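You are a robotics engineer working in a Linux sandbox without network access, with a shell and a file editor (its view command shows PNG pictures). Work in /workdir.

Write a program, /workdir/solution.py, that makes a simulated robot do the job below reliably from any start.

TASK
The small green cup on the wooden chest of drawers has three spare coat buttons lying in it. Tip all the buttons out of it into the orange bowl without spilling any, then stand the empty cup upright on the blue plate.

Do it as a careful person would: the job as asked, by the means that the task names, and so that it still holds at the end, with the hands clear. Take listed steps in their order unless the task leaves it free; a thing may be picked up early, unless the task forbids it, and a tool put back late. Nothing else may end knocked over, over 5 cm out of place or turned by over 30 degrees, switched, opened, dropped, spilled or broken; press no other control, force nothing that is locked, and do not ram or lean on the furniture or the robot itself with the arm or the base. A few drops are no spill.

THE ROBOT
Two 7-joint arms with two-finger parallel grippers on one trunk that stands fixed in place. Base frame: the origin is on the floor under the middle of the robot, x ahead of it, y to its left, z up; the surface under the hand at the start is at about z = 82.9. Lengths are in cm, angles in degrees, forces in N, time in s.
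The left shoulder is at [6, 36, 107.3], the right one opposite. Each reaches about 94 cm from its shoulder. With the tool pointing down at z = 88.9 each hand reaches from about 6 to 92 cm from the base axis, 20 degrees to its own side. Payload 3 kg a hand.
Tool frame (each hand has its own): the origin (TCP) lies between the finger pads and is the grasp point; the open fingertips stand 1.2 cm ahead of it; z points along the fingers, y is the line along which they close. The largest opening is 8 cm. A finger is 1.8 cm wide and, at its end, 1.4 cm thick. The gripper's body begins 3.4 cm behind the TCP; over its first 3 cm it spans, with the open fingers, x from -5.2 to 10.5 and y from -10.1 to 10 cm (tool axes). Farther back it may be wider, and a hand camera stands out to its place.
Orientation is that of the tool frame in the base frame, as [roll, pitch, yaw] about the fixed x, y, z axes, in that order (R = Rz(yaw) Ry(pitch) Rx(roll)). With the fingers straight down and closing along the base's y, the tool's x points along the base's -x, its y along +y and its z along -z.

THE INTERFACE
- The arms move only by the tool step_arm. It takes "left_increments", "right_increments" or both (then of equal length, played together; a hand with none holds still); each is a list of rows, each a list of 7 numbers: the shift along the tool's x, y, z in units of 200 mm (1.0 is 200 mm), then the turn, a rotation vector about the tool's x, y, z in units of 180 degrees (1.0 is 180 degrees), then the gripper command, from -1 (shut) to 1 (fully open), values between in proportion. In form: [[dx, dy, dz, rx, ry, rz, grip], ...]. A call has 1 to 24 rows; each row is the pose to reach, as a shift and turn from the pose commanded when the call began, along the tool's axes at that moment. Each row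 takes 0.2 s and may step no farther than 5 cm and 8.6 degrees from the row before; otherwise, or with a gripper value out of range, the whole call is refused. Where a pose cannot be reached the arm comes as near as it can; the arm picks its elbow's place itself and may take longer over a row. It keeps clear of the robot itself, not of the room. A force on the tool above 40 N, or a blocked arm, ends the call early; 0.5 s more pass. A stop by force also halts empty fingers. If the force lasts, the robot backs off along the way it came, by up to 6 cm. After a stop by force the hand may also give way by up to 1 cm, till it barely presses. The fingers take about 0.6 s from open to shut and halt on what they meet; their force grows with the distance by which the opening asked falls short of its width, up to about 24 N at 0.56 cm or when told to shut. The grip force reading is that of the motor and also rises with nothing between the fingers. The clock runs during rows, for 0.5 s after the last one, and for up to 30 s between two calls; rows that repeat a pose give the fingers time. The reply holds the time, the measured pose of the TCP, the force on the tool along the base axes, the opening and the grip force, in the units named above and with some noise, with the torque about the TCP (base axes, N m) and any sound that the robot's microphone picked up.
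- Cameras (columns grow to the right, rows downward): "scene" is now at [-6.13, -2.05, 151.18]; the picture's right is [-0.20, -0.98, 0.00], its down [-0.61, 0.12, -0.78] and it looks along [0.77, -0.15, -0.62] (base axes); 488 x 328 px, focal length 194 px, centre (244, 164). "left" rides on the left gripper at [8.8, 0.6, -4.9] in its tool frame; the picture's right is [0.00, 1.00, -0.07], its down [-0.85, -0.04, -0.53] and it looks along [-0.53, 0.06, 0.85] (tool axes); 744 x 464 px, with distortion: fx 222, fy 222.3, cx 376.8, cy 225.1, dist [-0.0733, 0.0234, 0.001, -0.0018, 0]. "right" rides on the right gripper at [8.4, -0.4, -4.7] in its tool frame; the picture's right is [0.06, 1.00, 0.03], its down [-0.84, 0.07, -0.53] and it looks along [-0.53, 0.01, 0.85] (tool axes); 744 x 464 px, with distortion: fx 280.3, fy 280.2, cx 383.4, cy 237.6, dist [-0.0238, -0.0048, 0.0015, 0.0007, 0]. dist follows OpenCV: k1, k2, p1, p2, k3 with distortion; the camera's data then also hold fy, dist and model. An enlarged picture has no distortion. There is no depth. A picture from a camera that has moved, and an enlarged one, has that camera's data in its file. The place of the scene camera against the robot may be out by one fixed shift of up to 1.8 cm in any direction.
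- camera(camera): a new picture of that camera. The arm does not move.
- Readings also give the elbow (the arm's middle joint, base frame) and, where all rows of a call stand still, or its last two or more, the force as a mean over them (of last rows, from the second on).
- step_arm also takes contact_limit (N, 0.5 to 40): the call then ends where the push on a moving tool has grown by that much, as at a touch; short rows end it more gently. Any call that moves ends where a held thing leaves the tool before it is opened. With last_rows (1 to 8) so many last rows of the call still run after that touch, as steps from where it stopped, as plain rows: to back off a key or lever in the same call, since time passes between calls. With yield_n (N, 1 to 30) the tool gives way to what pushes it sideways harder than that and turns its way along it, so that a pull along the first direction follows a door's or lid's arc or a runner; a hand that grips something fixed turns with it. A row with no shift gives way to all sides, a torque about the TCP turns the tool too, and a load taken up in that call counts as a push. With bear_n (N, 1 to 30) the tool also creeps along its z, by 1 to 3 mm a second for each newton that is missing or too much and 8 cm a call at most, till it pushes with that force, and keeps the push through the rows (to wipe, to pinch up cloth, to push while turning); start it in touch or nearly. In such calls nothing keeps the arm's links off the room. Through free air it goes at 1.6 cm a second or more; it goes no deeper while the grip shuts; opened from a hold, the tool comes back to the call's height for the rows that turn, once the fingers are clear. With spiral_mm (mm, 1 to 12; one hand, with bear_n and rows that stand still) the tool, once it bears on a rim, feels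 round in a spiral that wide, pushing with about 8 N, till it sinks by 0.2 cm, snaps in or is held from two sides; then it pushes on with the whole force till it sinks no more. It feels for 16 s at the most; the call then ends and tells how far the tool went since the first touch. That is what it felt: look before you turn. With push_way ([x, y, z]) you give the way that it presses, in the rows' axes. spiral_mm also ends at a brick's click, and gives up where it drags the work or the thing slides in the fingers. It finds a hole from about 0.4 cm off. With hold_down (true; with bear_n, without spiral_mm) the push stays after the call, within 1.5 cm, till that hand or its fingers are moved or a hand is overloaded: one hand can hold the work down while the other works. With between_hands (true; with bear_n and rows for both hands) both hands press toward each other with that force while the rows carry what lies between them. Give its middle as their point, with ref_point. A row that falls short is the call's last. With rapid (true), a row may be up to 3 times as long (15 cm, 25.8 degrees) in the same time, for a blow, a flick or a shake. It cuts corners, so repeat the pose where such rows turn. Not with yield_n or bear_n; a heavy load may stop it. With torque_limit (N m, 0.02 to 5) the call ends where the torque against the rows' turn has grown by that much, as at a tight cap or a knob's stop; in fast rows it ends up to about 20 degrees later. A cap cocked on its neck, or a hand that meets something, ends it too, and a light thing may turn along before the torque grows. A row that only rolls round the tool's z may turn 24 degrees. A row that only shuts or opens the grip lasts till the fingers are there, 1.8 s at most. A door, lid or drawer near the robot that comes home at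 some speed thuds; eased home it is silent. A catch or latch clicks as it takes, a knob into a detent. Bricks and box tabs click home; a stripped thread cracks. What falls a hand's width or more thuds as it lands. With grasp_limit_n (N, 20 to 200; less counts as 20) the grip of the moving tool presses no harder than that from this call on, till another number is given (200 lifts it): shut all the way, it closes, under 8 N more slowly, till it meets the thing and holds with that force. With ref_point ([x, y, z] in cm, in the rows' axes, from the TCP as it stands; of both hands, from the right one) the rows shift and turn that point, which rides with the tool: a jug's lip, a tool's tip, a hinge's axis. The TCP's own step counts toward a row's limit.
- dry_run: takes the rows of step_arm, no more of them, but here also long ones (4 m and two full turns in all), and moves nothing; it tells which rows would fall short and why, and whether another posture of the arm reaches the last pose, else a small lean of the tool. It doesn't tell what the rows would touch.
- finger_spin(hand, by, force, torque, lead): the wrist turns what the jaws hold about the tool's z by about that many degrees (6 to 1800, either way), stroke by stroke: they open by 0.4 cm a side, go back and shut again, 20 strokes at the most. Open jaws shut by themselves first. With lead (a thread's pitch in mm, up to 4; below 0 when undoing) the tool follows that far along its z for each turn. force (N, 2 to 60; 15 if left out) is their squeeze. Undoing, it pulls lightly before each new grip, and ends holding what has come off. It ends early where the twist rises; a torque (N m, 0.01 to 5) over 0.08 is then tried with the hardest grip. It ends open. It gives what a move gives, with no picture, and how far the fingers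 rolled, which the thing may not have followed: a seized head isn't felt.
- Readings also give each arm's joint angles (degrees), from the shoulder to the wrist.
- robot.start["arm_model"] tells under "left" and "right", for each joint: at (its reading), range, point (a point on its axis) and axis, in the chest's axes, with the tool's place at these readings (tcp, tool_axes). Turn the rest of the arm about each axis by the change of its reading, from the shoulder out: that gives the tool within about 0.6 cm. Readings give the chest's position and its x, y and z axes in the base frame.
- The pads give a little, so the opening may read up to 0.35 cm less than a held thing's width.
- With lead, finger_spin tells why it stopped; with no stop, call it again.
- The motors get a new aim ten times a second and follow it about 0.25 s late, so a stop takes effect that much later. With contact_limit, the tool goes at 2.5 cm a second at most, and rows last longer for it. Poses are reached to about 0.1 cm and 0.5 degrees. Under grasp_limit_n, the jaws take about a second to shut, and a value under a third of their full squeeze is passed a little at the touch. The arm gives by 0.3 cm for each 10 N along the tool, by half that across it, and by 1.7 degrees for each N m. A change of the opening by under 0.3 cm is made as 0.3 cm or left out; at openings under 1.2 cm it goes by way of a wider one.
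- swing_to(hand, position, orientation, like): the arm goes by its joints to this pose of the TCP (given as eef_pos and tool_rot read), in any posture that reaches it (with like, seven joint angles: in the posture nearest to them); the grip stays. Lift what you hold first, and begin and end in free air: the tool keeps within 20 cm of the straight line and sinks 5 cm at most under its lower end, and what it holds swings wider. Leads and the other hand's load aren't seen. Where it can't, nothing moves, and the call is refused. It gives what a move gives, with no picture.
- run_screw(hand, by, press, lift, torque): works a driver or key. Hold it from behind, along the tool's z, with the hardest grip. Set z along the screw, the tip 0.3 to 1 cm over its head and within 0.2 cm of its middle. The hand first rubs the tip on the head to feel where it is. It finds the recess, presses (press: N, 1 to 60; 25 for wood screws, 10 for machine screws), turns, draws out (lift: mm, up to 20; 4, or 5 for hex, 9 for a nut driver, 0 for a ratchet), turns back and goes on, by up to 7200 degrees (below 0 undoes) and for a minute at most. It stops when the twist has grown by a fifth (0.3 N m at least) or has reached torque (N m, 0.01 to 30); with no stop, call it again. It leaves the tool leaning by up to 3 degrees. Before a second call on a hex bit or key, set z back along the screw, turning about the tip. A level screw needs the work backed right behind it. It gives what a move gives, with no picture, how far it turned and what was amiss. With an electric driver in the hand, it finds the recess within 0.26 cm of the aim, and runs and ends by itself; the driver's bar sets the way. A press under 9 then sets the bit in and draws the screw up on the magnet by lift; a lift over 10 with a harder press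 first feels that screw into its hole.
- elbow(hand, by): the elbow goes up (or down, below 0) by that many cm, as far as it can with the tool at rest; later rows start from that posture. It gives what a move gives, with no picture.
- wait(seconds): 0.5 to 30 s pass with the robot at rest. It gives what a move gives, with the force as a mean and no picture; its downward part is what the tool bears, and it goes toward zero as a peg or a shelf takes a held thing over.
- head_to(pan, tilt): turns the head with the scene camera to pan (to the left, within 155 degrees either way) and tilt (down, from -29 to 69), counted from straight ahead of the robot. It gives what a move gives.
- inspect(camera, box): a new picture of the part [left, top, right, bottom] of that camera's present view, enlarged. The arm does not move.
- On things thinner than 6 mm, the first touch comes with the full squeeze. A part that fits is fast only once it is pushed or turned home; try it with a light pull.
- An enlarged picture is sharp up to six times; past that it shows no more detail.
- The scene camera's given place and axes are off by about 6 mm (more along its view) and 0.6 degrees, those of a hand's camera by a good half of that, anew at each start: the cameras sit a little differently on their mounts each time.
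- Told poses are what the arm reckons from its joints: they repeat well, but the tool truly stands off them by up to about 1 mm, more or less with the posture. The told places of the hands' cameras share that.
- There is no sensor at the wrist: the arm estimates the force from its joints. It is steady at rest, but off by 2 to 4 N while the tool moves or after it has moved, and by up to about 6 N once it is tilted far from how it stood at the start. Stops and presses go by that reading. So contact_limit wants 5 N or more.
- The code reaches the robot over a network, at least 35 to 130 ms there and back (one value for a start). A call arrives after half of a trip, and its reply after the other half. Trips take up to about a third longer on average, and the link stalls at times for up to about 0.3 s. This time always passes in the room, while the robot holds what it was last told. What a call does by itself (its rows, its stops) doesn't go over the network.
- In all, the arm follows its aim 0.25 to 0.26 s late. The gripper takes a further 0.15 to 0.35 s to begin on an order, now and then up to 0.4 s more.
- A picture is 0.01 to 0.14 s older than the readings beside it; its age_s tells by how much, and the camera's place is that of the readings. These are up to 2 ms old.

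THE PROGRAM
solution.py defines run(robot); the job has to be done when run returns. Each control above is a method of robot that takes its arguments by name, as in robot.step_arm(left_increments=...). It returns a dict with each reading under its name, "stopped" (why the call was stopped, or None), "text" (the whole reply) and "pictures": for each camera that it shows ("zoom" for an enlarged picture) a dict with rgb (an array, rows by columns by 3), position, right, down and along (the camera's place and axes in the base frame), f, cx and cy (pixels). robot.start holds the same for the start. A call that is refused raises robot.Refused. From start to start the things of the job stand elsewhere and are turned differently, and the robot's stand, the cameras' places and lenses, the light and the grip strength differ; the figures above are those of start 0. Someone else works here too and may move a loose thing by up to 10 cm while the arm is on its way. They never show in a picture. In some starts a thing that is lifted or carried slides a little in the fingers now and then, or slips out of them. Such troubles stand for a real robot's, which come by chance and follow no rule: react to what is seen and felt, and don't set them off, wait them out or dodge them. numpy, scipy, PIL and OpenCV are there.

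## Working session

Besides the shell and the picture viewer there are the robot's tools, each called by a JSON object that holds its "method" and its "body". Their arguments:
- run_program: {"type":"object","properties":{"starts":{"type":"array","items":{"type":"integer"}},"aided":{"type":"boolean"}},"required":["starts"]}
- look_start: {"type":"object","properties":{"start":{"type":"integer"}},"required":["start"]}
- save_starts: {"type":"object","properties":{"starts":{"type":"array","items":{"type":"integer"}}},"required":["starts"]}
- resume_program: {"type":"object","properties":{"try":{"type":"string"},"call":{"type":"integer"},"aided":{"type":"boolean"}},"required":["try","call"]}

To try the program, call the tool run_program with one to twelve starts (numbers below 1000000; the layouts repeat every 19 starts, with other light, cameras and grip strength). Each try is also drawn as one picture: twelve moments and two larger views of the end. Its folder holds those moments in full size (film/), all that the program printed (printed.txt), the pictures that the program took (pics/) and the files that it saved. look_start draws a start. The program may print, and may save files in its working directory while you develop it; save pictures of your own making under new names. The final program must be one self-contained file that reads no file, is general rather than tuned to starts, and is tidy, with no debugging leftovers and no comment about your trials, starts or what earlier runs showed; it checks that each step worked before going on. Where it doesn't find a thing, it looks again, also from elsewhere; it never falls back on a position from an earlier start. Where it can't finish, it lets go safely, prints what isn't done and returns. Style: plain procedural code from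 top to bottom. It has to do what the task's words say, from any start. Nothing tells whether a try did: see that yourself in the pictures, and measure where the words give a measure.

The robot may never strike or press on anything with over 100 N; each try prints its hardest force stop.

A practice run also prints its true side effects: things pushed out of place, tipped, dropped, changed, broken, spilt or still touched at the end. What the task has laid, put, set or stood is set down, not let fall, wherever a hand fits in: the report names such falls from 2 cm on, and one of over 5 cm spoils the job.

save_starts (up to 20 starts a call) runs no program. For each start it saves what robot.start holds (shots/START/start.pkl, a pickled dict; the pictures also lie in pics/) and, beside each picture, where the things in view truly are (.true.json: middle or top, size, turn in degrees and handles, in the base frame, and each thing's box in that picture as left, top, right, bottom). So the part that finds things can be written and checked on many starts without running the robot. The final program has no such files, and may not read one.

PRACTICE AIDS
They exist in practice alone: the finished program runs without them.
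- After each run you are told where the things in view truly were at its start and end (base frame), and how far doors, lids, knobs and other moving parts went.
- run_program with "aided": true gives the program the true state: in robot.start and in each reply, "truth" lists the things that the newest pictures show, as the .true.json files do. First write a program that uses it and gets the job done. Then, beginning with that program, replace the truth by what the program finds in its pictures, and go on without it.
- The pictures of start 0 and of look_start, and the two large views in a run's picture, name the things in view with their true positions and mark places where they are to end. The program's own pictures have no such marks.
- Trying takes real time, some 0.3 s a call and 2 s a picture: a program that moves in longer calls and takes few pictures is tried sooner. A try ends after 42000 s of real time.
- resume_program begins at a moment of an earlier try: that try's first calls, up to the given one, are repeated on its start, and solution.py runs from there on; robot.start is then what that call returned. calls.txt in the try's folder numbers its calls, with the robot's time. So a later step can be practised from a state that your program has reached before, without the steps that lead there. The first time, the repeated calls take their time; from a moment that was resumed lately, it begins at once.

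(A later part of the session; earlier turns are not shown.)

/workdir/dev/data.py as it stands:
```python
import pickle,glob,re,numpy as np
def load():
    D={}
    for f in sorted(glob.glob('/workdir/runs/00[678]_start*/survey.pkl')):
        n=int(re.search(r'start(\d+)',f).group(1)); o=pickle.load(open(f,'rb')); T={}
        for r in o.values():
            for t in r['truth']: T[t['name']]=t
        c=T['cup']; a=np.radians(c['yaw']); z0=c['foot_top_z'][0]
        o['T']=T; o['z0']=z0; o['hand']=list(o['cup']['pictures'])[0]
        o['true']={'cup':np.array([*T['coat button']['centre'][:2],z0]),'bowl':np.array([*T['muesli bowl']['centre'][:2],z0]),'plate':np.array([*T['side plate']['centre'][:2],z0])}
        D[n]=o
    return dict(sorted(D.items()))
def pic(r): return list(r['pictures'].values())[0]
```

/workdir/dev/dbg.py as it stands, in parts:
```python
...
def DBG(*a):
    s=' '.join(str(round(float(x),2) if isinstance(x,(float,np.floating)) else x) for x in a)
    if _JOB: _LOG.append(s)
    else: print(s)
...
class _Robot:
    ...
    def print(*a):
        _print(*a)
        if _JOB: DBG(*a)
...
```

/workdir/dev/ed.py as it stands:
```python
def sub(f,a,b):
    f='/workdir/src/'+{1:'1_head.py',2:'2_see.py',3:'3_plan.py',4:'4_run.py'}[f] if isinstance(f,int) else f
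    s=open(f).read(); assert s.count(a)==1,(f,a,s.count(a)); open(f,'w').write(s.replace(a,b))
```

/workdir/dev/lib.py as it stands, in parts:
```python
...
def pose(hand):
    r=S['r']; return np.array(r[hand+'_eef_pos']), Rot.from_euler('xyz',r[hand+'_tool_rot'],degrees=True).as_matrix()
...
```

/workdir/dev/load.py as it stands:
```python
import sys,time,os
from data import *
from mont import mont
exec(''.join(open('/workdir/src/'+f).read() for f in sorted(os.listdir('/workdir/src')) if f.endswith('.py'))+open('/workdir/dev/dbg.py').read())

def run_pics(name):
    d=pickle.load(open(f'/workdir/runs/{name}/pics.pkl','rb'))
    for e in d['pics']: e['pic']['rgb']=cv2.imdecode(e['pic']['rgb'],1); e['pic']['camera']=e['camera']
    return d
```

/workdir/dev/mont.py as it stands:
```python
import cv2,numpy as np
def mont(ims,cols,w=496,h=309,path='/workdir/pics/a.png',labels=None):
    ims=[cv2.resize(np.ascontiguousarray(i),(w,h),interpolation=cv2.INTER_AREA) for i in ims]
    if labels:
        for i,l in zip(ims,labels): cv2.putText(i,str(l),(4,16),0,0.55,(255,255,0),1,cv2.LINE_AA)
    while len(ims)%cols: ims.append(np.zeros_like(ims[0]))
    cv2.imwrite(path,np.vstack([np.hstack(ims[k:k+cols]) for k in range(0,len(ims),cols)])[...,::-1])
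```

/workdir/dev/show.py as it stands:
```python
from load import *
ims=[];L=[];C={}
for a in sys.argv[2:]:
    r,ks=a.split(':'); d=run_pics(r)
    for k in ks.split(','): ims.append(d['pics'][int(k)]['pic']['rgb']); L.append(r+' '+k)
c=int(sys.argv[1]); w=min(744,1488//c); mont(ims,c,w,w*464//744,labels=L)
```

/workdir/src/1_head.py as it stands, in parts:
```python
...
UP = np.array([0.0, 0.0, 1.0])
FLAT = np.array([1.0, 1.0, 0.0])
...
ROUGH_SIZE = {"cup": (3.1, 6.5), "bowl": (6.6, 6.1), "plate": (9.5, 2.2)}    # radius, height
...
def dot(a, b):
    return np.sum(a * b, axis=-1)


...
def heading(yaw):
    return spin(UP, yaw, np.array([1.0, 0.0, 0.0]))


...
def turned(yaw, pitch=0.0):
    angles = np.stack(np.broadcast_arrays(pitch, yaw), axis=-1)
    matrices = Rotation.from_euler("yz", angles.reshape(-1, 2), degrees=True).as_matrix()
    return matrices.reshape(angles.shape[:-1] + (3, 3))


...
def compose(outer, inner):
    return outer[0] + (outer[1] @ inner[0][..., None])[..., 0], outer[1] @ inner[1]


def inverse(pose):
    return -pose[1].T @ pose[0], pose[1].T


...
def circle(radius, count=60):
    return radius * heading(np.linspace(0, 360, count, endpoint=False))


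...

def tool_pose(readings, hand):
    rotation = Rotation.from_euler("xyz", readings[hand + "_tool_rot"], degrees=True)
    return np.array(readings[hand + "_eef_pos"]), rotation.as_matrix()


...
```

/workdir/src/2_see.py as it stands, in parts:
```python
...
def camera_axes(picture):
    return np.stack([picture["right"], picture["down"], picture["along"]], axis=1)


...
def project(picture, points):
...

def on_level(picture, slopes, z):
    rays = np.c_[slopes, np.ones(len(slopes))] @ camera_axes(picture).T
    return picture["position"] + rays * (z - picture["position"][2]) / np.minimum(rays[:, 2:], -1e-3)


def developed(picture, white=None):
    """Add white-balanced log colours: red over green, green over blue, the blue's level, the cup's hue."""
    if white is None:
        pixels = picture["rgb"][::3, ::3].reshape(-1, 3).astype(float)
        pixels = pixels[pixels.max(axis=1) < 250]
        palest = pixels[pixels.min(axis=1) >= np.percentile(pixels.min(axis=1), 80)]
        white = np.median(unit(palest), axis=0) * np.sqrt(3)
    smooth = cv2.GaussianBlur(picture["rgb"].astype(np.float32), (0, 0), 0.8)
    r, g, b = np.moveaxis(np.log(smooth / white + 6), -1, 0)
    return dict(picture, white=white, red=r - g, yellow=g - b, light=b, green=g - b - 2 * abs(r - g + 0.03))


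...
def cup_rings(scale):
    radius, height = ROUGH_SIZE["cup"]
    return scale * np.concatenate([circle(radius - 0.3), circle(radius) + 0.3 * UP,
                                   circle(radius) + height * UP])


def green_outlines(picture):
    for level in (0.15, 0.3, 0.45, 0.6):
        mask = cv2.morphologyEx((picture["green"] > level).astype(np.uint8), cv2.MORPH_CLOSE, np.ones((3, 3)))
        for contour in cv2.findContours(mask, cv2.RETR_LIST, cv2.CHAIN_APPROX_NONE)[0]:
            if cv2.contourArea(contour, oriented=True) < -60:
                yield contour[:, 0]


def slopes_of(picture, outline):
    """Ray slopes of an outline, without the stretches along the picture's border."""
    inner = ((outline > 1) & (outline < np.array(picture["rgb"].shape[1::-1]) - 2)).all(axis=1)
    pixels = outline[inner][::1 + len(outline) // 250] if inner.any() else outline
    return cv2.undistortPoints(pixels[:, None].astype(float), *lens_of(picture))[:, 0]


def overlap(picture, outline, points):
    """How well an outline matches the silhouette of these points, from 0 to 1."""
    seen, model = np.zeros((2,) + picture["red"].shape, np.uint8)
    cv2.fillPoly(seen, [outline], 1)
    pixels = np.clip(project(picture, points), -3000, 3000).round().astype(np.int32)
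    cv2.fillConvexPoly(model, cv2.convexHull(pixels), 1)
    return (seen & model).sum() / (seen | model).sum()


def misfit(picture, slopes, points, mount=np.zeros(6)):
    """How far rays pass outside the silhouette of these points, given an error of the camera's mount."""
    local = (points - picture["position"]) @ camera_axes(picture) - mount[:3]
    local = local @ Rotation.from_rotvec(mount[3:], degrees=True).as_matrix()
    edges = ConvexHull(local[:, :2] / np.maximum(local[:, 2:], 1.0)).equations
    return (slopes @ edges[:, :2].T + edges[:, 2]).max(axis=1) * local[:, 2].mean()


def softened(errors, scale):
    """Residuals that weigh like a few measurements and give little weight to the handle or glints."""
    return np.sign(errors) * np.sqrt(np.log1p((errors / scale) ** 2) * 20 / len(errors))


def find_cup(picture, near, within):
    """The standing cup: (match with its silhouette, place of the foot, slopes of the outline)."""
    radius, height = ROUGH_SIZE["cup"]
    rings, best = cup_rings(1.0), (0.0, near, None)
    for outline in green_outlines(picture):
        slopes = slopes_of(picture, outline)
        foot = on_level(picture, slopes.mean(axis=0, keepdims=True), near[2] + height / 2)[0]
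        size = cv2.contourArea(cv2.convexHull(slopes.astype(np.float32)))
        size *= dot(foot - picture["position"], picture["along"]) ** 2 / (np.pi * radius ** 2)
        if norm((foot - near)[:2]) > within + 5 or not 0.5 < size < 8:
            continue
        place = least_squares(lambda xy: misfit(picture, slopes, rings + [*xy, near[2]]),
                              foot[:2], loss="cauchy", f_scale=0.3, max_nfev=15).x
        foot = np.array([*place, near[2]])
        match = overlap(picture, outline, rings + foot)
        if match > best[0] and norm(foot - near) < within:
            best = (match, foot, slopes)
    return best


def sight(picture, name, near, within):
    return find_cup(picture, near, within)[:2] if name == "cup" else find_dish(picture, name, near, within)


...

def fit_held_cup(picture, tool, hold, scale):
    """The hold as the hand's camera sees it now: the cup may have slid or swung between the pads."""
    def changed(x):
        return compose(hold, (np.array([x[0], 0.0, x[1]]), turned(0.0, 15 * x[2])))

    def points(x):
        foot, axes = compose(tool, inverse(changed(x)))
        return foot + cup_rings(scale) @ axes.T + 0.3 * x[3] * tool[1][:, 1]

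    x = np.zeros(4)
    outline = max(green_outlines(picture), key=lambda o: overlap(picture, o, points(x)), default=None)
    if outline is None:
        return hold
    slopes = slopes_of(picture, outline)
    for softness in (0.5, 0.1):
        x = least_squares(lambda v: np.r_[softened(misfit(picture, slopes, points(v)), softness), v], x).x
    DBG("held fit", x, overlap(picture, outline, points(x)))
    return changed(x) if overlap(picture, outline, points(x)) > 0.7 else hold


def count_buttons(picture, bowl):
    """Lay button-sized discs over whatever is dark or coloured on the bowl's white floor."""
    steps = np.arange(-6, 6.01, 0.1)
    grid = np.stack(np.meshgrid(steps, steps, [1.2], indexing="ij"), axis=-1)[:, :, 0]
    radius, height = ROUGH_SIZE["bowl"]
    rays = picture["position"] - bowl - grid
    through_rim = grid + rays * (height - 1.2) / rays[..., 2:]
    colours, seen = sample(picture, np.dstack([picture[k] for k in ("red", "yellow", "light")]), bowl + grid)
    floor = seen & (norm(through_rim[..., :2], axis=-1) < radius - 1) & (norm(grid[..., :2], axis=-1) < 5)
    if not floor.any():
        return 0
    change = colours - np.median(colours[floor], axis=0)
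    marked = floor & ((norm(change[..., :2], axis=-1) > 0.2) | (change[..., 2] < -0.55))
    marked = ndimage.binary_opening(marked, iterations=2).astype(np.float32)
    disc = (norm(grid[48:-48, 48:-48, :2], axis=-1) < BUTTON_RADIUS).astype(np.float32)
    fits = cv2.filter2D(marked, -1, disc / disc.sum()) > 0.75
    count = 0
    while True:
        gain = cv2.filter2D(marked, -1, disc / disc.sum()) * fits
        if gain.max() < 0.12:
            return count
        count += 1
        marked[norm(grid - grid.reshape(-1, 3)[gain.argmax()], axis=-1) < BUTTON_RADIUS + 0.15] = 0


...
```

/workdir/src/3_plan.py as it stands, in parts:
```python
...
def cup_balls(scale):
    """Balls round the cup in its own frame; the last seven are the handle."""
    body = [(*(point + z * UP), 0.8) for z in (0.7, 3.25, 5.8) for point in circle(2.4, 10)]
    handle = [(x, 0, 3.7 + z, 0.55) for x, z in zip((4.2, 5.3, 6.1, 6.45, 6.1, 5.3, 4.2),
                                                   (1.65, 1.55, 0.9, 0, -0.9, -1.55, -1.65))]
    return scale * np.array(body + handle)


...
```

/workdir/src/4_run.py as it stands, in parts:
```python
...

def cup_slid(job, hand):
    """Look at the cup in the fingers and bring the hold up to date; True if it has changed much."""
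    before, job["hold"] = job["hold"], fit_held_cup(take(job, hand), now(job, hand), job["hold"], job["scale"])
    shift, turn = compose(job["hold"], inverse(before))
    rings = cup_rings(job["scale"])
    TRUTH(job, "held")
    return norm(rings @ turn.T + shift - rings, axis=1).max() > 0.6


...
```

View /workdir/pics/a.png

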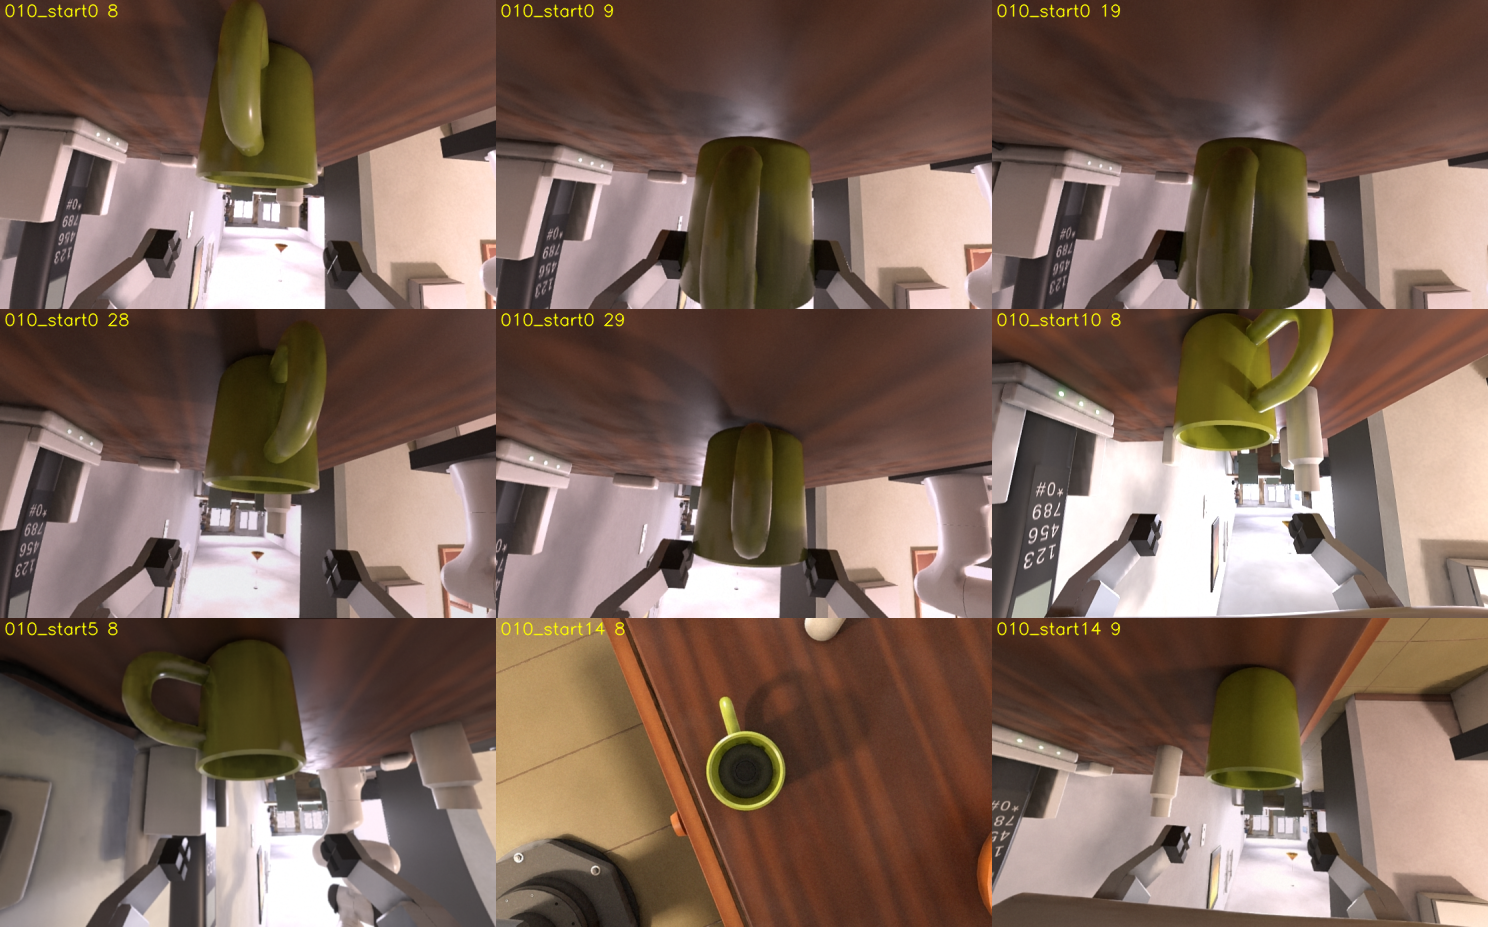

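```bash
cd /workdir/dev && cat > t7.py <<'E'
from load import *
import glob
for f in sorted(glob.glob(f'/workdir/runs/{sys.argv[1]}_start*')):
    d=run_pics(os.path.basename(f)); out=[]
    for k,e in enumerate(d['pics']):
        if 'cup_slid' in e['stack']:
            c=[t for t in e['truth'] if t['name']=='cup'][0]; h=e['camera']; T=tool_pose(e['readings'],h)
            out.append(f"{k}{'*' if 'pick_up' in e['stack'] else ''} w{e['readings'][h+'_width']} {((np.array(c['centre'])-T[0])@T[1]).round(1)}")
    print(os.path.basename(f),'; '.join(out[:8]).replace('  ',' '))
E
python t7.py 010; grep -n "left the tool" -B3 -A3 ../runs/010_start0/calls.txt | cut -c1-250 | head -20; ls ../runs/010_start0; sed -n '20,26p' ../runs/010_start0/calls.txt | cut -c1-250
```

```text
010_start0 9* w6.32 [ 3. -0.2 0.7]; 19* w6.29 [ 2.9 -0.1 0.7]; 29* w6.18 [ 3.3 -0.  2.6]
010_start10 
010_start12 9* w6.27 [0. 0.6 3.1]; 12 w6.27 [0. 0.6 3. ]; 24* w6.27 [ 0.7 -0.5 2.3]; 25 w6.27 [ 0.8 -0.5 2.3]; 26 w6.27 [ 0.8 -0.6 2.2]; 36* w6.16 [-1.1 0.8 2.4]; 37 w6.16 [-1.1 0.8 2.3]; 47* w6.27 [1.4 0.5 2.1]
010_start13 9* w6.27 [0.1 0.9 2.9]; 12 w6.27 [0.1 1. 3. ]; 15 w6.27 [0.1 1. 3. ]; 16 w6.27 [0.1 0.9 3. ]; 18 w6.27 [0.1 1. 3. ]; 28* w6.21 [-0.4 -0.9 2.9]; 31 w6.21 [-0.5 -0.9 2.9]
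010_start14 10* w6.26 [ 0.2 -0.1 2.9]; 13 w6.26 [ 0.1 -0.2 2.9]; 16 w6.26 [ 0.1 -0.1 3. ]; 17 w6.29 [ 0.1 -0.2 2.9]; 22 w6.29 [ 0.2 -0.2 2.9]
010_start2 9* w6.22 [0.3 0.7 3. ]; 12 w6.22 [0.2 0.7 3. ]; 15 w6.22 [0.3 0.8 2.9]; 18 w6.22 [0.3 0.7 3. ]; 19 w6.22 [0.3 0.8 3. ]; 24 w6.22 [0.2 0.8 2.9]
010_start3 8* w6.3 [2. 0.5 1.1]; 9 w6.3 [2. 0.6 1.1]
010_start4 9* w6.26 [ 1. -1.3 1.7]; 10 w6.26 [ 0.9 -1.3 1.7]; 11 w6.26 [ 0.9 -1.3 1.8]; 21* w6.23 [-0.5 -0.2 2.7]; 24 w6.23 [-0.5 -0.2 2.7]; 27 w6.23 [-0.5 -0.1 2.8]; 28 w6.23 [-0.4 -0.2 2.8]; 33 w6.23 [-0.5 -0.3 2.8]
010_start5 36* w6.26 [0.3 1.2 2.7]; 37 w6.26 [0.4 1.3 2.7]; 47* w6.26 [ 0.4 -1.4 2.5]; 50 w6.26 [ 0.4 -1.4 2.6]; 53 w6.26 [ 0.3 -1.4 2.6]; 63* w6.24 [ 0.5 -1.5 2.4]; 66 w6.24 [ 0.4 -1.5 2.4]; 69 w6.24 [ 0.5 -1.5 2.4]
010_start6 8* w6.16 [1.1 0.9 1.9]; 9 w6.16 [1. 0.9 2. ]; 18* w6.32 [ 0.3 -1.2 2.6]; 21 w6.2 [ 0.2 -1.5 2.8]; 24 w6.2 [ 0.1 -1.5 2.7]; 25 w6.2 [ 0.1 -1.5 2.8]; 30 w6.2 [ 0.2 -1.5 2.8]
010_start7 9* w6.26 [1.8 0.3 1.6]; 10 w6.26 [1.8 0.2 1.6]; 20* w6.26 [0.3 1.4 2.7]; 23 w6.23 [0.3 1.5 2.8]; 26 w6.17 [0.1 1.5 2.8]; 27 w6.2 [-0.  1.4 2.8]; 31 w6.2 [0. 1.5 3. ]
010_start8 9* w6.24 [2.1 0.3 0.9]; 10 w6.24 [2.1 0.3 0.9]; 20* w6.32 [-0.1 -0.3 2.9]; 23 w6.32 [-0.1 -0.4 2.9]; 26 w6.32 [ 0. -0.4 2.9]; 27 w6.32 [-0. -0.4 2.8]; 32 w6.32 [-0. -0.3 3. ]
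calls.txt
film
film.png
log.txt
pics
pics.pkl
printed.txt
solution.py
20 53.7 s step_arm
21 55.3 s step_arm
22 55.4 s camera
23 57.6 s step_arm
24 59.8 s step_arm
25 62.1 s step_arm
26 67.0 s step_arm
```

{"method": "run_program", "body": {"starts": [19,38], "aided": true}}

```text
start 19: the program ran to its end; ended at 303 s after 143 calls; force stops 0; side effects: none; picture: runs/011_start19/film.png
truly, at the start (base frame, cm): cup middle [75.7, 4.4, 86.2], turned -82.0 degrees; muesli bowl middle [88.8, -9.0, 86.0], turned -175.0 degrees; side plate middle [65.9, -26.2, 84.0], turned -33.0 degrees
truly, at the end (base frame, cm): cup middle [68.0, -26.1, 86.7], turned 4.0 degrees; muesli bowl middle [88.8, -9.0, 86.0], turned -175.0 degrees; coat button middle [86.5, -8.2, 83.7], turned -9.0 degrees; side plate middle [65.9, -26.2, 84.0], turned -33.0 degrees
truly, parts that move: top left pine drawer slides from 0 (shut) to 314 (open) mm: 0 at the start, 0 to 0 on the way, 0 at the end; top right pine drawer slides from 0 (shut) to 314 (open) mm: 0 at the start, 0 to 0 on the way, 0 at the end
Trouble: the cup is not between the fingers
Trouble: the cup is no longer where it was
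Trouble: the cup is no longer where it was
Trouble: the cup is no longer where it was
Done: the buttons are in the bowl and the cup stands on the plate.

start 38: the program ran to its end; ended at 117 s after 60 calls; force stops 0; side effects: none; picture: runs/011_start38/film.png
truly, at the start (base frame, cm): cup middle [75.7, 4.4, 86.2], turned -82.0 degrees; muesli bowl middle [88.8, -9.0, 86.0], turned -175.0 degrees; coat button middle [75.5, 6.3, 84.7], turned -102.0 degrees; side plate middle [65.9, -26.2, 84.0], turned -33.0 degrees; hand cream bottle middle [70.3, 21.8, 88.2], turned 121.0 degrees; earphone case middle [66.1, 30.7, 84.0], turned 153.0 degrees
truly, at the end (base frame, cm): cup middle [68.6, -26.7, 86.7], turned 0.0 degrees; muesli bowl middle [88.8, -9.0, 86.0], turned -175.0 degrees; coat button middle [90.5, -7.7, 84.0], turned -19.0 degrees; side plate middle [65.9, -26.2, 84.0], turned -33.0 degrees; earphone case middle [66.1, 30.7, 84.0], turned 153.0 degrees
truly, parts that move: top left pine drawer slides from 0 (shut) to 314 (open) mm: 0 at the start, 0 to 0 on the way, 0 at the end; top right pine drawer slides from 0 (shut) to 314 (open) mm: 0 at the start, 0 to 0 on the way, 0 at the end
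Done: the buttons are in the bowl and the cup stands on the plate.
```

```bash
cd /workdir/dev && python t7.py 011; grep -E 'plan|hover' ../runs/011_start*/log.txt | cut -c1-120
```

```text
011_start19 9* w6.22 [ 1.2 -0.9 3.4]; 46* w6.33 [ 2.6 -0.5 0.9]; 49 w6.33 [ 2.7 -0.4 1. ]; 52 w6.33 [ 2.6 -0.4 0.9]; 53 w6.3 [ 2.6 -0.5 1. ]; 58 w6.28 [ 2.5 -0.6 1.1]
011_start38 10* w6.31 [ 2.9 -0.2 0.7]; 13 w6.31 [ 2.9 -0.3 0.8]; 16 w6.31 [ 3. -0.2 0.8]; 17 w6.31 [ 3. -0.1 0.8]; 22 w6.31 [ 2.9 -0.2 0.7]
../runs/011_start19/log.txt:plan left yaw 150.0 lean 0 direct False cost 14.22
../runs/011_start19/log.txt:  err hover cup [-0.16 -0.25  0.45] -2.0 1.0 bowl [-0.25  0.24] plate [-0.03 -0.38]
../runs/011_start19/log.txt:plan right yaw 165.0 lean 45 direct True cost 11.58
../runs/011_start19/log.txt:plan right yaw 150.0 lean 45 direct True cost 11.15
../runs/011_start19/log.txt:plan right yaw 150.0 lean 45 direct True cost 11.25
../runs/011_start19/log.txt:plan right yaw 165.0 lean 45 direct True cost 11.93
../runs/011_start19/log.txt:  err hover cup [-0.31 -0.04  0.32] 1.0 1.01 bowl [-0.31  0.05] plate [0.04 0.15]
../runs/011_start38/log.txt:plan right yaw 172.5 lean 45 direct True cost 8.47
../runs/011_start38/log.txt:  err hover cup [-0.01 -0.09  0.36] 0.0 1.01 bowl [-0.38 -0.24] plate [ 0.1 -0.4]
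```

```bash
cd /workdir/dev && grep -A14 'plan left' ../runs/011_start19/log.txt | grep -v ' pic ' | cut -c1-170 | tail -9; grep -B2 -m1 Trouble ../runs/011_start19/log.txt | cut -c1-250; grep heard ../runs/010_start0/log.txt | sed 's/w .*dq//'; python - <<'E'
from load import *
for r,ks in [('011_start19',[8,9,10,11]),('010_start0',[8,9,10,18,19,20,28,29,30])]:
    d=run_pics(r)
    for k in ks:
        e=d['pics'][k]; c=[t for t in e['truth'] if t['name']=='cup'][0]; print(r,k,e['stack'][1],{a:c[a] for a in c if a in('centre','size','yaw','foot_top_z','tilt')})
E
python show.py 3 011_start19:8,9,17 010_start0:37,38 011_start38:21
```

```text
  err hover cup [-0.16 -0.25  0.45] -2.0 1.0 bowl [-0.25  0.24] plate [-0.03 -0.38]
      t 47.4 l [75.24  6.08 92.17] w 8.0 0.0 F [2.1 1.1 1.1] q [ 40  50 -25  69  21  66  80] dq 25.0 
      t 50.4 l [75.36  6.13 88.06] w 8.0 0.1 F [0.4 1.4 0.2] q [ 39  53 -24  70  22  61  80] dq 24.0 
      t 52.1 l [75.36  6.13 88.08] w 6.28 40.3 F [0.8 1.5 0.1] q [ 39  53 -24  70  22  61  80] dq 24.0 
      t 54.4 l [75.3   6.03 89.63] w 6.22 39.5 F [ 1.9  0.7 -2.5] q [ 41  52 -26  70  23  63  79] dq 26.0 
held fit [-0.07 -1.28  0.25 -0.22] 0.79
  err held [-0.04 -0.38  0.53] hold [-0.06  0.03  6.02] lean -3.8
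  stand cost 13.84 [74.42  5.45 83.35]
      t 58.5 l [74.81  5.7  91.47] w 6.2 39.1 F [ 2.6 -0.3 -2.5] q [ 34  49 -15  68  12  66  21] dq 15.0 
      t 58.5 l [74.81  5.7  91.47] w 6.2 39.1 F [ 2.6 -0.3 -2.5] q [ 34  49 -15  68  12  66  21] dq 15.0 
      t 61.0 l [74.61  5.55 92.73] w 0.0 30.8 F [1.2 0.1 2.1] q [ 30  49  -8  66   5  69 -18] dq 8.0 stopped in row 9 (left hand): the held thing left the tool; the commanded pose is now the measured one
Trouble: the cup is not between the fingers
011_start19 8 pick_up {'centre': [75.7, 4.4, 86.2], 'size': [10.1, 6.2, 6.5], 'yaw': -82.0, 'tilt': 0, 'foot_top_z': [82.9, 89.4]}
011_start19 9 cup_slid {'centre': [75.6, 4.6, 86.2], 'size': [10.1, 6.2, 6.5], 'yaw': -85.0, 'tilt': 1, 'foot_top_z': [82.9, 89.6]}
011_start19 10 find_things {'centre': [73.6, 5.4, 86.2], 'size': [10.1, 6.2, 6.5], 'yaw': 179.0, 'tilt': 0, 'foot_top_z': [82.9, 89.4]}
011_start19 11 find_things {'centre': [73.6, 5.4, 86.2], 'size': [10.1, 6.2, 6.5], 'yaw': 179.0, 'tilt': 0, 'foot_top_z': [82.9, 89.4]}
010_start0 8 pick_up {'centre': [75.7, 4.4, 86.2], 'size': [10.1, 6.2, 6.5], 'yaw': -82.0, 'tilt': 0, 'foot_top_z': [82.9, 89.4]}
010_start0 9 cup_slid {'centre': [75.6, 4.4, 87.6], 'size': [10.1, 6.2, 6.5], 'yaw': -82.0, 'tilt': 1, 'foot_top_z': [84.3, 91.0]}
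010_start0 10 find_things {'centre': [75.5, 4.8, 86.2], 'size': [10.1, 6.2, 6.5], 'yaw': -86.0, 'tilt': 0, 'foot_top_z': [82.9, 89.4]}
010_start0 18 pick_up {'centre': [75.5, 4.8, 86.2], 'size': [10.1, 6.2, 6.5], 'yaw': -86.0, 'tilt': 0, 'foot_top_z': [82.9, 89.4]}
010_start0 19 cup_slid {'centre': [75.4, 4.7, 87.6], 'size': [10.1, 6.2, 6.5], 'yaw': -86.0, 'tilt': 1, 'foot_top_z': [84.3, 90.9]}
010_start0 20 find_things {'centre': [75.3, 5.4, 86.2], 'size': [10.1, 6.2, 6.5], 'yaw': -91.0, 'tilt': 0, 'foot_top_z': [82.9, 89.4]}
010_start0 28 pick_up {'centre': [75.3, 5.4, 86.2], 'size': [10.1, 6.2, 6.5], 'yaw': -91.0, 'tilt': 0, 'foot_top_z': [82.9, 89.4]}
010_start0 29 cup_slid {'centre': [75.3, 6.3, 86.2], 'size': [10.1, 6.2, 6.5], 'yaw': -77.0, 'tilt': 2, 'foot_top_z': [82.8, 89.7]}
010_start0 30 find_things {'centre': [76.5, -6.7, 85.2], 'size': [10.1, 6.2, 6.5], 'yaw': -67.0, 'tilt': 89, 'foot_top_z': [80.2, 90.2]}
```

View /workdir/pics/a.png

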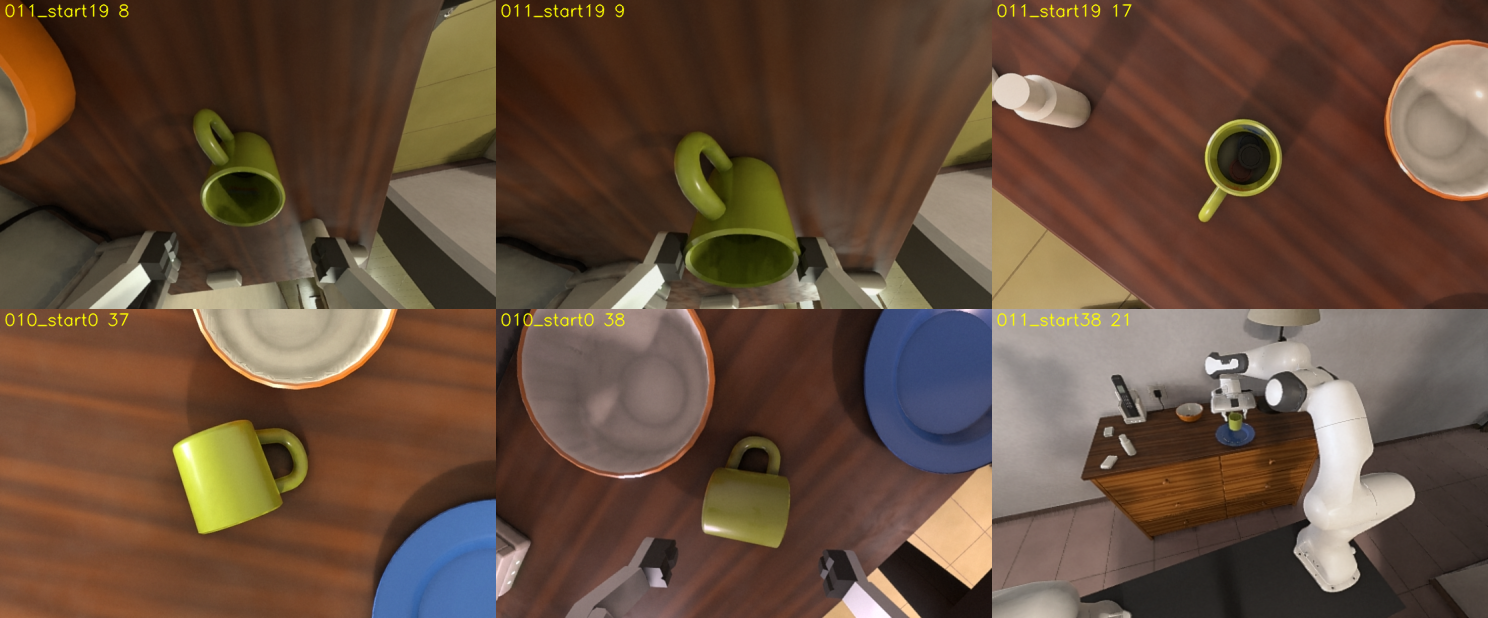

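```bash
cd /workdir/dev && cat >> load.py <<'E'

import glob
def all_runs(*pre):
    for p in pre:
        for f in sorted(glob.glob(f'/workdir/runs/{p}_start*')):
            if os.path.exists(f+'/pics.pkl'): yield os.path.basename(f), run_pics(os.path.basename(f))
def true_cup(e):
    c=[t for t in e['truth'] if t['name']=='cup']
    if not c or c[0]['tilt']>3: return None,None
    c=c[0]; return np.array([*(np.array(c['centre'])-1.95*heading(np.array(c['yaw'])))[:2],(sum(c['foot_top_z'])+c['centre'][2])/3-3.25]),c['yaw']
E
cat > t8.py <<'E'
from load import *
ims=[];L=[]
for r,k in [('010_start5',8),('010_start14',9),('010_start10',8),('010_start13',8),('010_start7',8),('010_start2',8)]:
    e=run_pics(r)['pics'][k]; p=developed(e['pic']); foot,yaw=true_cup(e); im=cv2.resize(p['rgb'],None,fx=2,fy=2)
    for o in green_outlines(p):
        for u in o[::3]: cv2.circle(im,tuple(int(x) for x in 2*u+1),1,(0,255,255),-1)
    P=np.r_[foot+cup_rings(1.0),foot+cup_balls(1.)[-7:,:3]@turned(np.array(yaw)).T]
    for u in project(p,P): cv2.circle(im,tuple(int(x) for x in 2*u+1),2,(255,0,255),-1)
    c=(2*project(p,foot+3.5*UP)).astype(int); x=np.clip(c[0]-330,0,1488-660); y=np.clip(c[1]-280,0,928-560)
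    ims.append(im[y:y+560,x:x+660]); L.append(r)
mont(ims,3,496,420,labels=L)
E
python t8.py; grep -h 'err hover' ../runs/010_start{2,3,4,5,6,7,8,12,13,14}/log.txt | cut -c16-48 | tr '\n' ';'
```

```text
 [ 0.19  0.34 -0.02] 0.0 1.02 bow; [-0.02  0.17  0.23] 0.0 1.0 bowl; [ 0.1   0.1  -0.16] -3.0 0.99 bo; [-0.    0.09 -0.16] -2.0 0.98 bo; [-0.12 -0.12  0.29] -1.0 0.99 bo; [-0.01  0.08  0.16] 1.0 0.98 bow; [-0.06  0.15  0.15] 2.0 0.98 bow; [ 0.07  0.14 -0.07] -2.0 1.01 bo; [ 0.12  0.18 -0.05] -2.0 1.0 bow; [-0.02 -0.14  0.03] -1.0 1.01 bo; [0.13 0.01 0.06] 1.0 1.0 bowl [-; [ 0.16  0.08 -0.91] 1.0 1.05 bow; [ 0.22  0.17 -0.21] -2.0 1.01 bo; [-0.01  0.13  0.05] 2.0 1.0 bowl; [ 0.29  0.01 -0.5 ] 5.0 1.0 bowl; [ 0.01 -0.09  0.5 ] 6.0 0.97 bow; [ 0.09 -0.03  0.08] 2.0 1.0 bowl; [ 0.02 -0.03 -0.04] -1.0 0.99 bo; [ 0.01 -0.06  0.12] -2.0 0.99 bo; [ 0.1  -0.11 -0.09] -3.0 1.0 bow; [-0.03  0.05 -0.08] 0.0 1.0 bowl; [-0.06 -0.24 -0.11] 3.0 1.0 bowl; [ 0.01  0.34 -0.1 ] -2.0 1.02 bo;
```

View /workdir/pics/a.png

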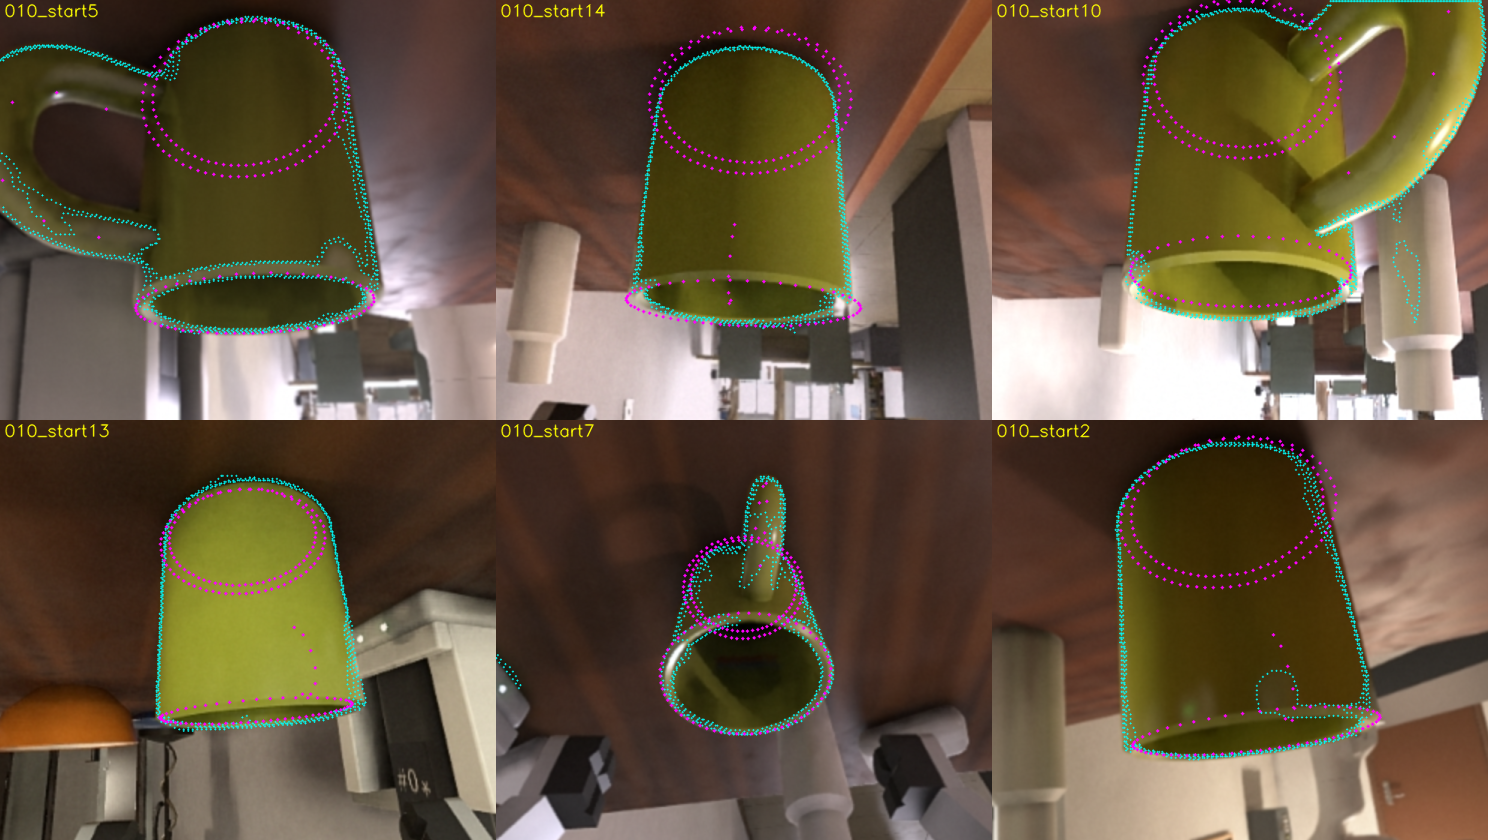

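```bash
cd /workdir/dev && python - <<'E'
import re
s=open('/workdir/src/2_see.py').read()
def cut(s,a,b,new):
    i=s.index(a); j=s.index(b,i); return s[:i]+new+s[j:]
s=cut(s,'def overlap(','def misfit(','')
s=cut(s,'def find_cup(','def sight(','''def fit_outline(picture, outline, points_for, count):
    """Lay the silhouette of points_for(x) on an outline, with x small: (share of its edge that is met, x)."""
    slopes, x = slopes_of(picture, outline), np.zeros(count)
    for softness in (0.4, 0.12):
        x = least_squares(lambda v: np.r_[softened(misfit(picture, slopes, points_for(v)), softness), v],
                          x, max_nfev=15).x
    pixels = np.clip(project(picture, points_for(x)), -3000, 3000).round().astype(np.int32)
    leeway = 3 + 0.35 * picture["f"] / norm(points_for(x).mean(axis=0) - picture["position"])
    seen, edge = np.zeros((2,) + picture["green"].shape, np.uint8)
    cv2.polylines(seen, [outline], True, 1, int(leeway))
    cv2.polylines(edge, [cv2.convexHull(pixels)], True, 1)
    return (seen & edge).sum() / max(edge.sum(), 1), x


def find_cup(picture, near, within):
    """The standing cup: (share of its edge that shows, place of the foot, slopes of the outline)."""
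    radius, height = ROUGH_SIZE["cup"]
    rings, spread, best = cup_rings(1.0), np.array([2.0, 2.0, 0.25]), (0.0, near, None)
    for outline in green_outlines(picture):
        slopes, foot = slopes_of(picture, outline), near
        if not encloses(picture, outline, near + height / 2 * UP):
            foot = on_level(picture, slopes.mean(axis=0), near[2] + height / 2) - height / 2 * UP
        size = cv2.contourArea(cv2.convexHull(slopes.astype(np.float32)))
        size *= dot(foot - picture["position"], picture["along"]) ** 2 / (np.pi * radius ** 2)
        if norm(foot - near) < within and 0.5 < size < 8:
            share, x = fit_outline(picture, outline, lambda v: rings + foot + spread * v, 3)
            if share > best[0]:
                best = (share, foot + spread * x * FLAT, slopes)
    return best


''')
s=s.replace('def misfit(','''def encloses(picture, outline, point):
    return cv2.pointPolygonTest(cv2.convexHull(outline), project(picture, point).tolist(), False) > 0


def misfit(''')
s=cut(s,'def on_level(','def developed(','''def on_level(picture, slope, z):
    ray = camera_axes(picture) @ [*slope, 1.0]
    return picture["position"] + ray * (z - picture["position"][2]) / min(ray[2], -1e-3)


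''')
s=cut(s,'def fit_held_cup(','def count_buttons(','''def fit_held_cup(picture, tool, hold, scale):
    """(share of the cup's edge that shows, the hold as it is now): the cup may have slid or swung."""
    up = hold[1][2]
    slides = np.array([1.0 * up, 0.25 * np.cross([0.0, 1.0, 0.0], up)])

    def changed(x):
        return compose(hold, (x[:2] @ slides, turned(0.0, 4 * x[2])))

    def points(x):
        foot, axes = compose(tool, inverse(changed(x)))
        return foot + cup_rings(scale) @ axes.T + 0.3 * x[3] * tool[1][:, 1]

    fits = [fit_outline(picture, outline, points, 4) for outline in green_outlines(picture)
            if encloses(picture, outline, points(np.zeros(4)).mean(axis=0))]
    share, x = max(fits, key=lambda fit: fit[0], default=(0.0, np.zeros(4)))
    DBG("held fit", share, x * [1, 0.25, 4, 0.3])
    return share, changed(x)


''')
open('/workdir/src/2_see.py','w').write(s)
E
cat > t9.py <<'E'
from load import *
import load; load.DBG=lambda *a:0
H=[];G=[];O=[];S=[]
for r,d in all_runs('009','010','011'):
    for k,e in enumerate(d['pics']):
        j=e['job']; st=e['stack']
        if 'cup_slid' in st:
            T=tool_pose(e['readings'],e['camera']); c=[t for t in e['truth'] if t['name']=='cup'][0]
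            t=time.time(); sh,hold=fit_held_cup(developed(e['pic']),T,j['hold'],j['scale']); foot,ax=compose(T,inverse(hold)); err=foot+ax@[1.95,0,3.25]-c['centre']
            H.append((r[4:],k,round(sh,2),round(err@ax[:,2],2),round(err@np.cross(T[1][:,1],ax[:,2]),2),round(np.degrees(np.arccos(ax[2,2]))-c['tilt']),round(time.time()-t,1)))
        elif 'pick_up' in st or 'find_things' in st or ('enlarge' in st and 'survey' in st):
            foot,yaw=true_cup(e)
            if foot is None: continue
            near=j['cup'] if 'find_things' not in st else foot+[.7,.7,0]
            if 'enlarge' in st and norm(project(e['pic'],near+3*UP)-np.array(e['pic']['rgb'].shape[1::-1])/2)>60: continue
            t=time.time(); sh,f,_=find_cup(developed(e['pic']),near,13)
            (G if 'pick_up' in st else S if 'find_things' in st else O).append((r[4:],k,round(sh,2),round(norm((f-foot)[:2]),2),round(time.time()-t,1)))
for n,L in [('held',H),('hover',G),('over',O),('far',S)]:
    A=np.array([l[2:] for l in L]); print(n,len(L),'mean',A.mean(0),'sd',A.std(0)); print(' low',sorted(L,key=lambda l:l[2])[:7]); print(' err',sorted(L,key=lambda l:-abs(l[3]))[:5])
print(sorted(H,key=lambda l:-abs(l[4]))[:5]); print(sorted(H,key=lambda l:-abs(l[5]))[:5])
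E
python t9.py
```

```text
held 99 mean [ 0.87  0.04  0.26 -0.64  0.18] sd [0.1  0.39 0.44 2.81 0.04]
 low [('start5', 63, 0.53, -0.02, 0.46, 0, 0.2), ('start3', 9, 0.54, -0.15, -1.59, -1, 0.2), ('start19', 46, 0.64, 0.25, 0.05, 2, 0.2), ('start19', 49, 0.64, 0.38, 0.09, -1, 0.2), ('start0', 19, 0.66, 0.23, 1.03, 6, 0.2), ('start3', 8, 0.67, -0.0, -0.12, 0, 0.2), ('start19', 53, 0.68, 0.38, 0.24, -5, 0.2)]
 err [('start4', 9, 0.78, -1.21, -0.07, 1, 0.2), ('start4', 10, 0.82, -1.16, -0.16, 1, 0.2), ('start4', 11, 0.79, -1.1, -0.31, -3, 0.2), ('start13', 31, 1.0, -0.79, -0.22, -3, 0.2), ('start12', 25, 0.88, -0.77, 0.02, -4, 0.2)]
hover 43 mean [0.88 0.4  0.1 ] sd [0.11 0.27 0.  ]
 low [('start10', 8, 0.45, 0.65, 0.1), ('start5', 8, 0.62, 0.31, 0.1), ('start19', 27, 0.74, 0.23, 0.1), ('start19', 36, 0.76, 0.27, 0.1), ('start19', 18, 0.77, 0.2, 0.1), ('start5', 17, 0.78, 0.12, 0.1), ('start5', 26, 0.78, 0.1, 0.1)]
 err [('start12', 8, 0.98, 1.07, 0.1), ('start0', 8, 0.9, 1.01, 0.1), ('start0', 18, 0.91, 0.91, 0.1), ('start12', 96, 1.0, 0.88, 0.1), ('start12', 75, 1.0, 0.86, 0.1)]
over 60 mean [0.87 0.36 0.1 ] sd [0.19 0.15 0.01]
 low [('start12', 45, 0.37, 0.44, 0.0), ('start1', 6, 0.4, 0.47, 0.1), ('start6', 6, 0.41, 0.23, 0.1), ('start2', 7, 0.44, 0.51, 0.1), ('start8', 7, 0.44, 0.11, 0.1), ('start12', 56, 0.45, 0.36, 0.1), ('start12', 74, 0.45, 0.46, 0.1)]
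 err [('start4', 19, 0.67, 0.63, 0.1), ('start10', 7, 0.95, 0.62, 0.1), ('start10', 34, 0.96, 0.61, 0.1), ('start10', 25, 0.95, 0.59, 0.1), ('start10', 52, 0.94, 0.59, 0.1)]
far 189 mean [0.93 1.1  0.1 ] sd [0.13 0.69 0.01]
 low [('start2', 28, 0.0, 0.99, 0.0), ('start19', 61, 0.0, 0.99, 0.0), ('start2', 27, 0.52, 1.54, 0.1), ('start8', 11, 0.68, 1.0, 0.1), ('start14', 24, 0.69, 0.93, 0.1), ('start10', 45, 0.7, 0.66, 0.1), ('start7', 33, 0.7, 0.55, 0.1)]
 err [('start13', 2, 1.0, 2.96, 0.1), ('start4', 2, 0.92, 2.84, 0.1), ('start4', 39, 1.0, 2.84, 0.1), ('start13', 34, 1.0, 2.81, 0.1), ('start12', 40, 1.0, 2.71, 0.1)]
[('start3', 9, 0.54, -0.15, -1.59, -1, 0.2), ('start14', 22, 0.92, -0.2, 1.1, -3, 0.2), ('start12', 12, 0.84, -0.03, 1.04, -1, 0.2), ('start0', 19, 0.66, 0.23, 1.03, 6, 0.2), ('start14', 13, 0.95, -0.29, 0.99, -1, 0.2)]
[('start12', 26, 0.74, -0.46, -0.41, -13, 0.2), ('start0', 29, 0.69, 0.55, 0.58, 11, 0.2), ('start0', 19, 0.66, 0.23, 1.03, 6, 0.2), ('start1', 20, 0.84, 0.75, 0.11, -5, 0.2), ('start12', 9, 0.85, 0.22, 0.89, 5, 0.2)]
```

```bash
cd /workdir/dev && cat >> ed.py <<'E'
def cut(f,a,b,new):
    f='/workdir/src/'+{1:'1_head.py',2:'2_see.py',3:'3_plan.py',4:'4_run.py'}[f]
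    s=open(f).read(); i=s.index(a); j=s.index(b,i) if b else len(s); open(f,'w').write(s[:i]+new+s[j:])
E
python - <<'E'
from ed import *
cut(2,'def fit_held_cup(','def count_buttons(','''def held_cup_shift(picture, pose, rings, spread):
    """How far the cup in the fingers appears off this pose, along its own axes."""
    def points(x):
        return pose[0] + (rings + spread * x) @ pose[1].T

    fits = [fit_outline(picture, outline, points, 3) for outline in green_outlines(picture)
            if encloses(picture, outline, points(np.zeros(3)).mean(axis=0))]
    DBG("held fit", [(round(share, 2), spread * x) for share, x in fits])
    return spread * max(fits + [(0.4, np.zeros(3))], key=lambda fit: fit[0])[1]


''')
E
cat > t10.py <<'E'
from load import *
import load; load.DBG=lambda *a:0
H=[]
for r,d in all_runs('009','010','011'):
    for k,e in enumerate(d['pics']):
        j=e['job']; st=e['stack']
        if 'cup_slid' in st:
            T=tool_pose(e['readings'],e['camera']); p=developed(e['pic'])
            if 'pick_up' in st:
                hold=j['hold']; rings=cup_rings(j['scale']); s=held_cup_shift(p,compose(T,inverse(hold)),rings,np.full(3,.4)); rings=rings+s
                if (r,k) in [('010_start0',29),('011_start19',9)]: print(r,k,s,held_cup_shift(p,compose(T,inverse(hold)),rings-s,np.array([.15,.15,1])))
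            else: H.append((r[4:],k,held_cup_shift(p,compose(T,inverse(hold)),rings,np.array([.15,.15,1]))))
A=np.array([h[2] for h in H]); print(len(A),A.mean(0),A.std(0)); print(sorted(H,key=lambda h:-abs(h[2][2]))[:6])
ims=[];L=[]
for r,k in [('010_start12',45),('009_start1',6),('010_start6',6),('010_start2',7),('010_start2',28),('011_start19',61)]:
    e=run_pics(r)['pics'][k]; p=developed(e['pic']); foot,yaw=true_cup(e); im=p['rgb'].copy()
    for o in green_outlines(p):
        for u in o[::4]: cv2.circle(im,tuple(int(x) for x in u),1,(0,255,255),-1)
    for u in project(p,foot+cup_rings(1.0))[::3]: cv2.circle(im,tuple(int(x) for x in u),1,(255,0,255),-1)
    ims.append(im); L.append(r)
mont(ims,3,labels=L)
E
python t10.py
```

```text
010_start0 29 [-2.12 -0.06 -1.25] [0. 0. 0.]
011_start19 9 [-0.04  0.1  -1.16] [-0.03  0.09 -1.17]
69 [-0.   -0.    0.01] [0.11 0.12 0.16]
[('start13', 31, array([-0.09,  0.08, -0.84])), ('start5', 37, array([0.11, 0.17, 0.6 ])), ('start5', 66, array([-0.06, -0.21,  0.34])), ('start5', 69, array([-0.18, -0.29,  0.28])), ('start5', 70, array([-0.18, -0.4 ,  0.26])), ('start5', 74, array([-0.18, -0.21,  0.23]))]
```

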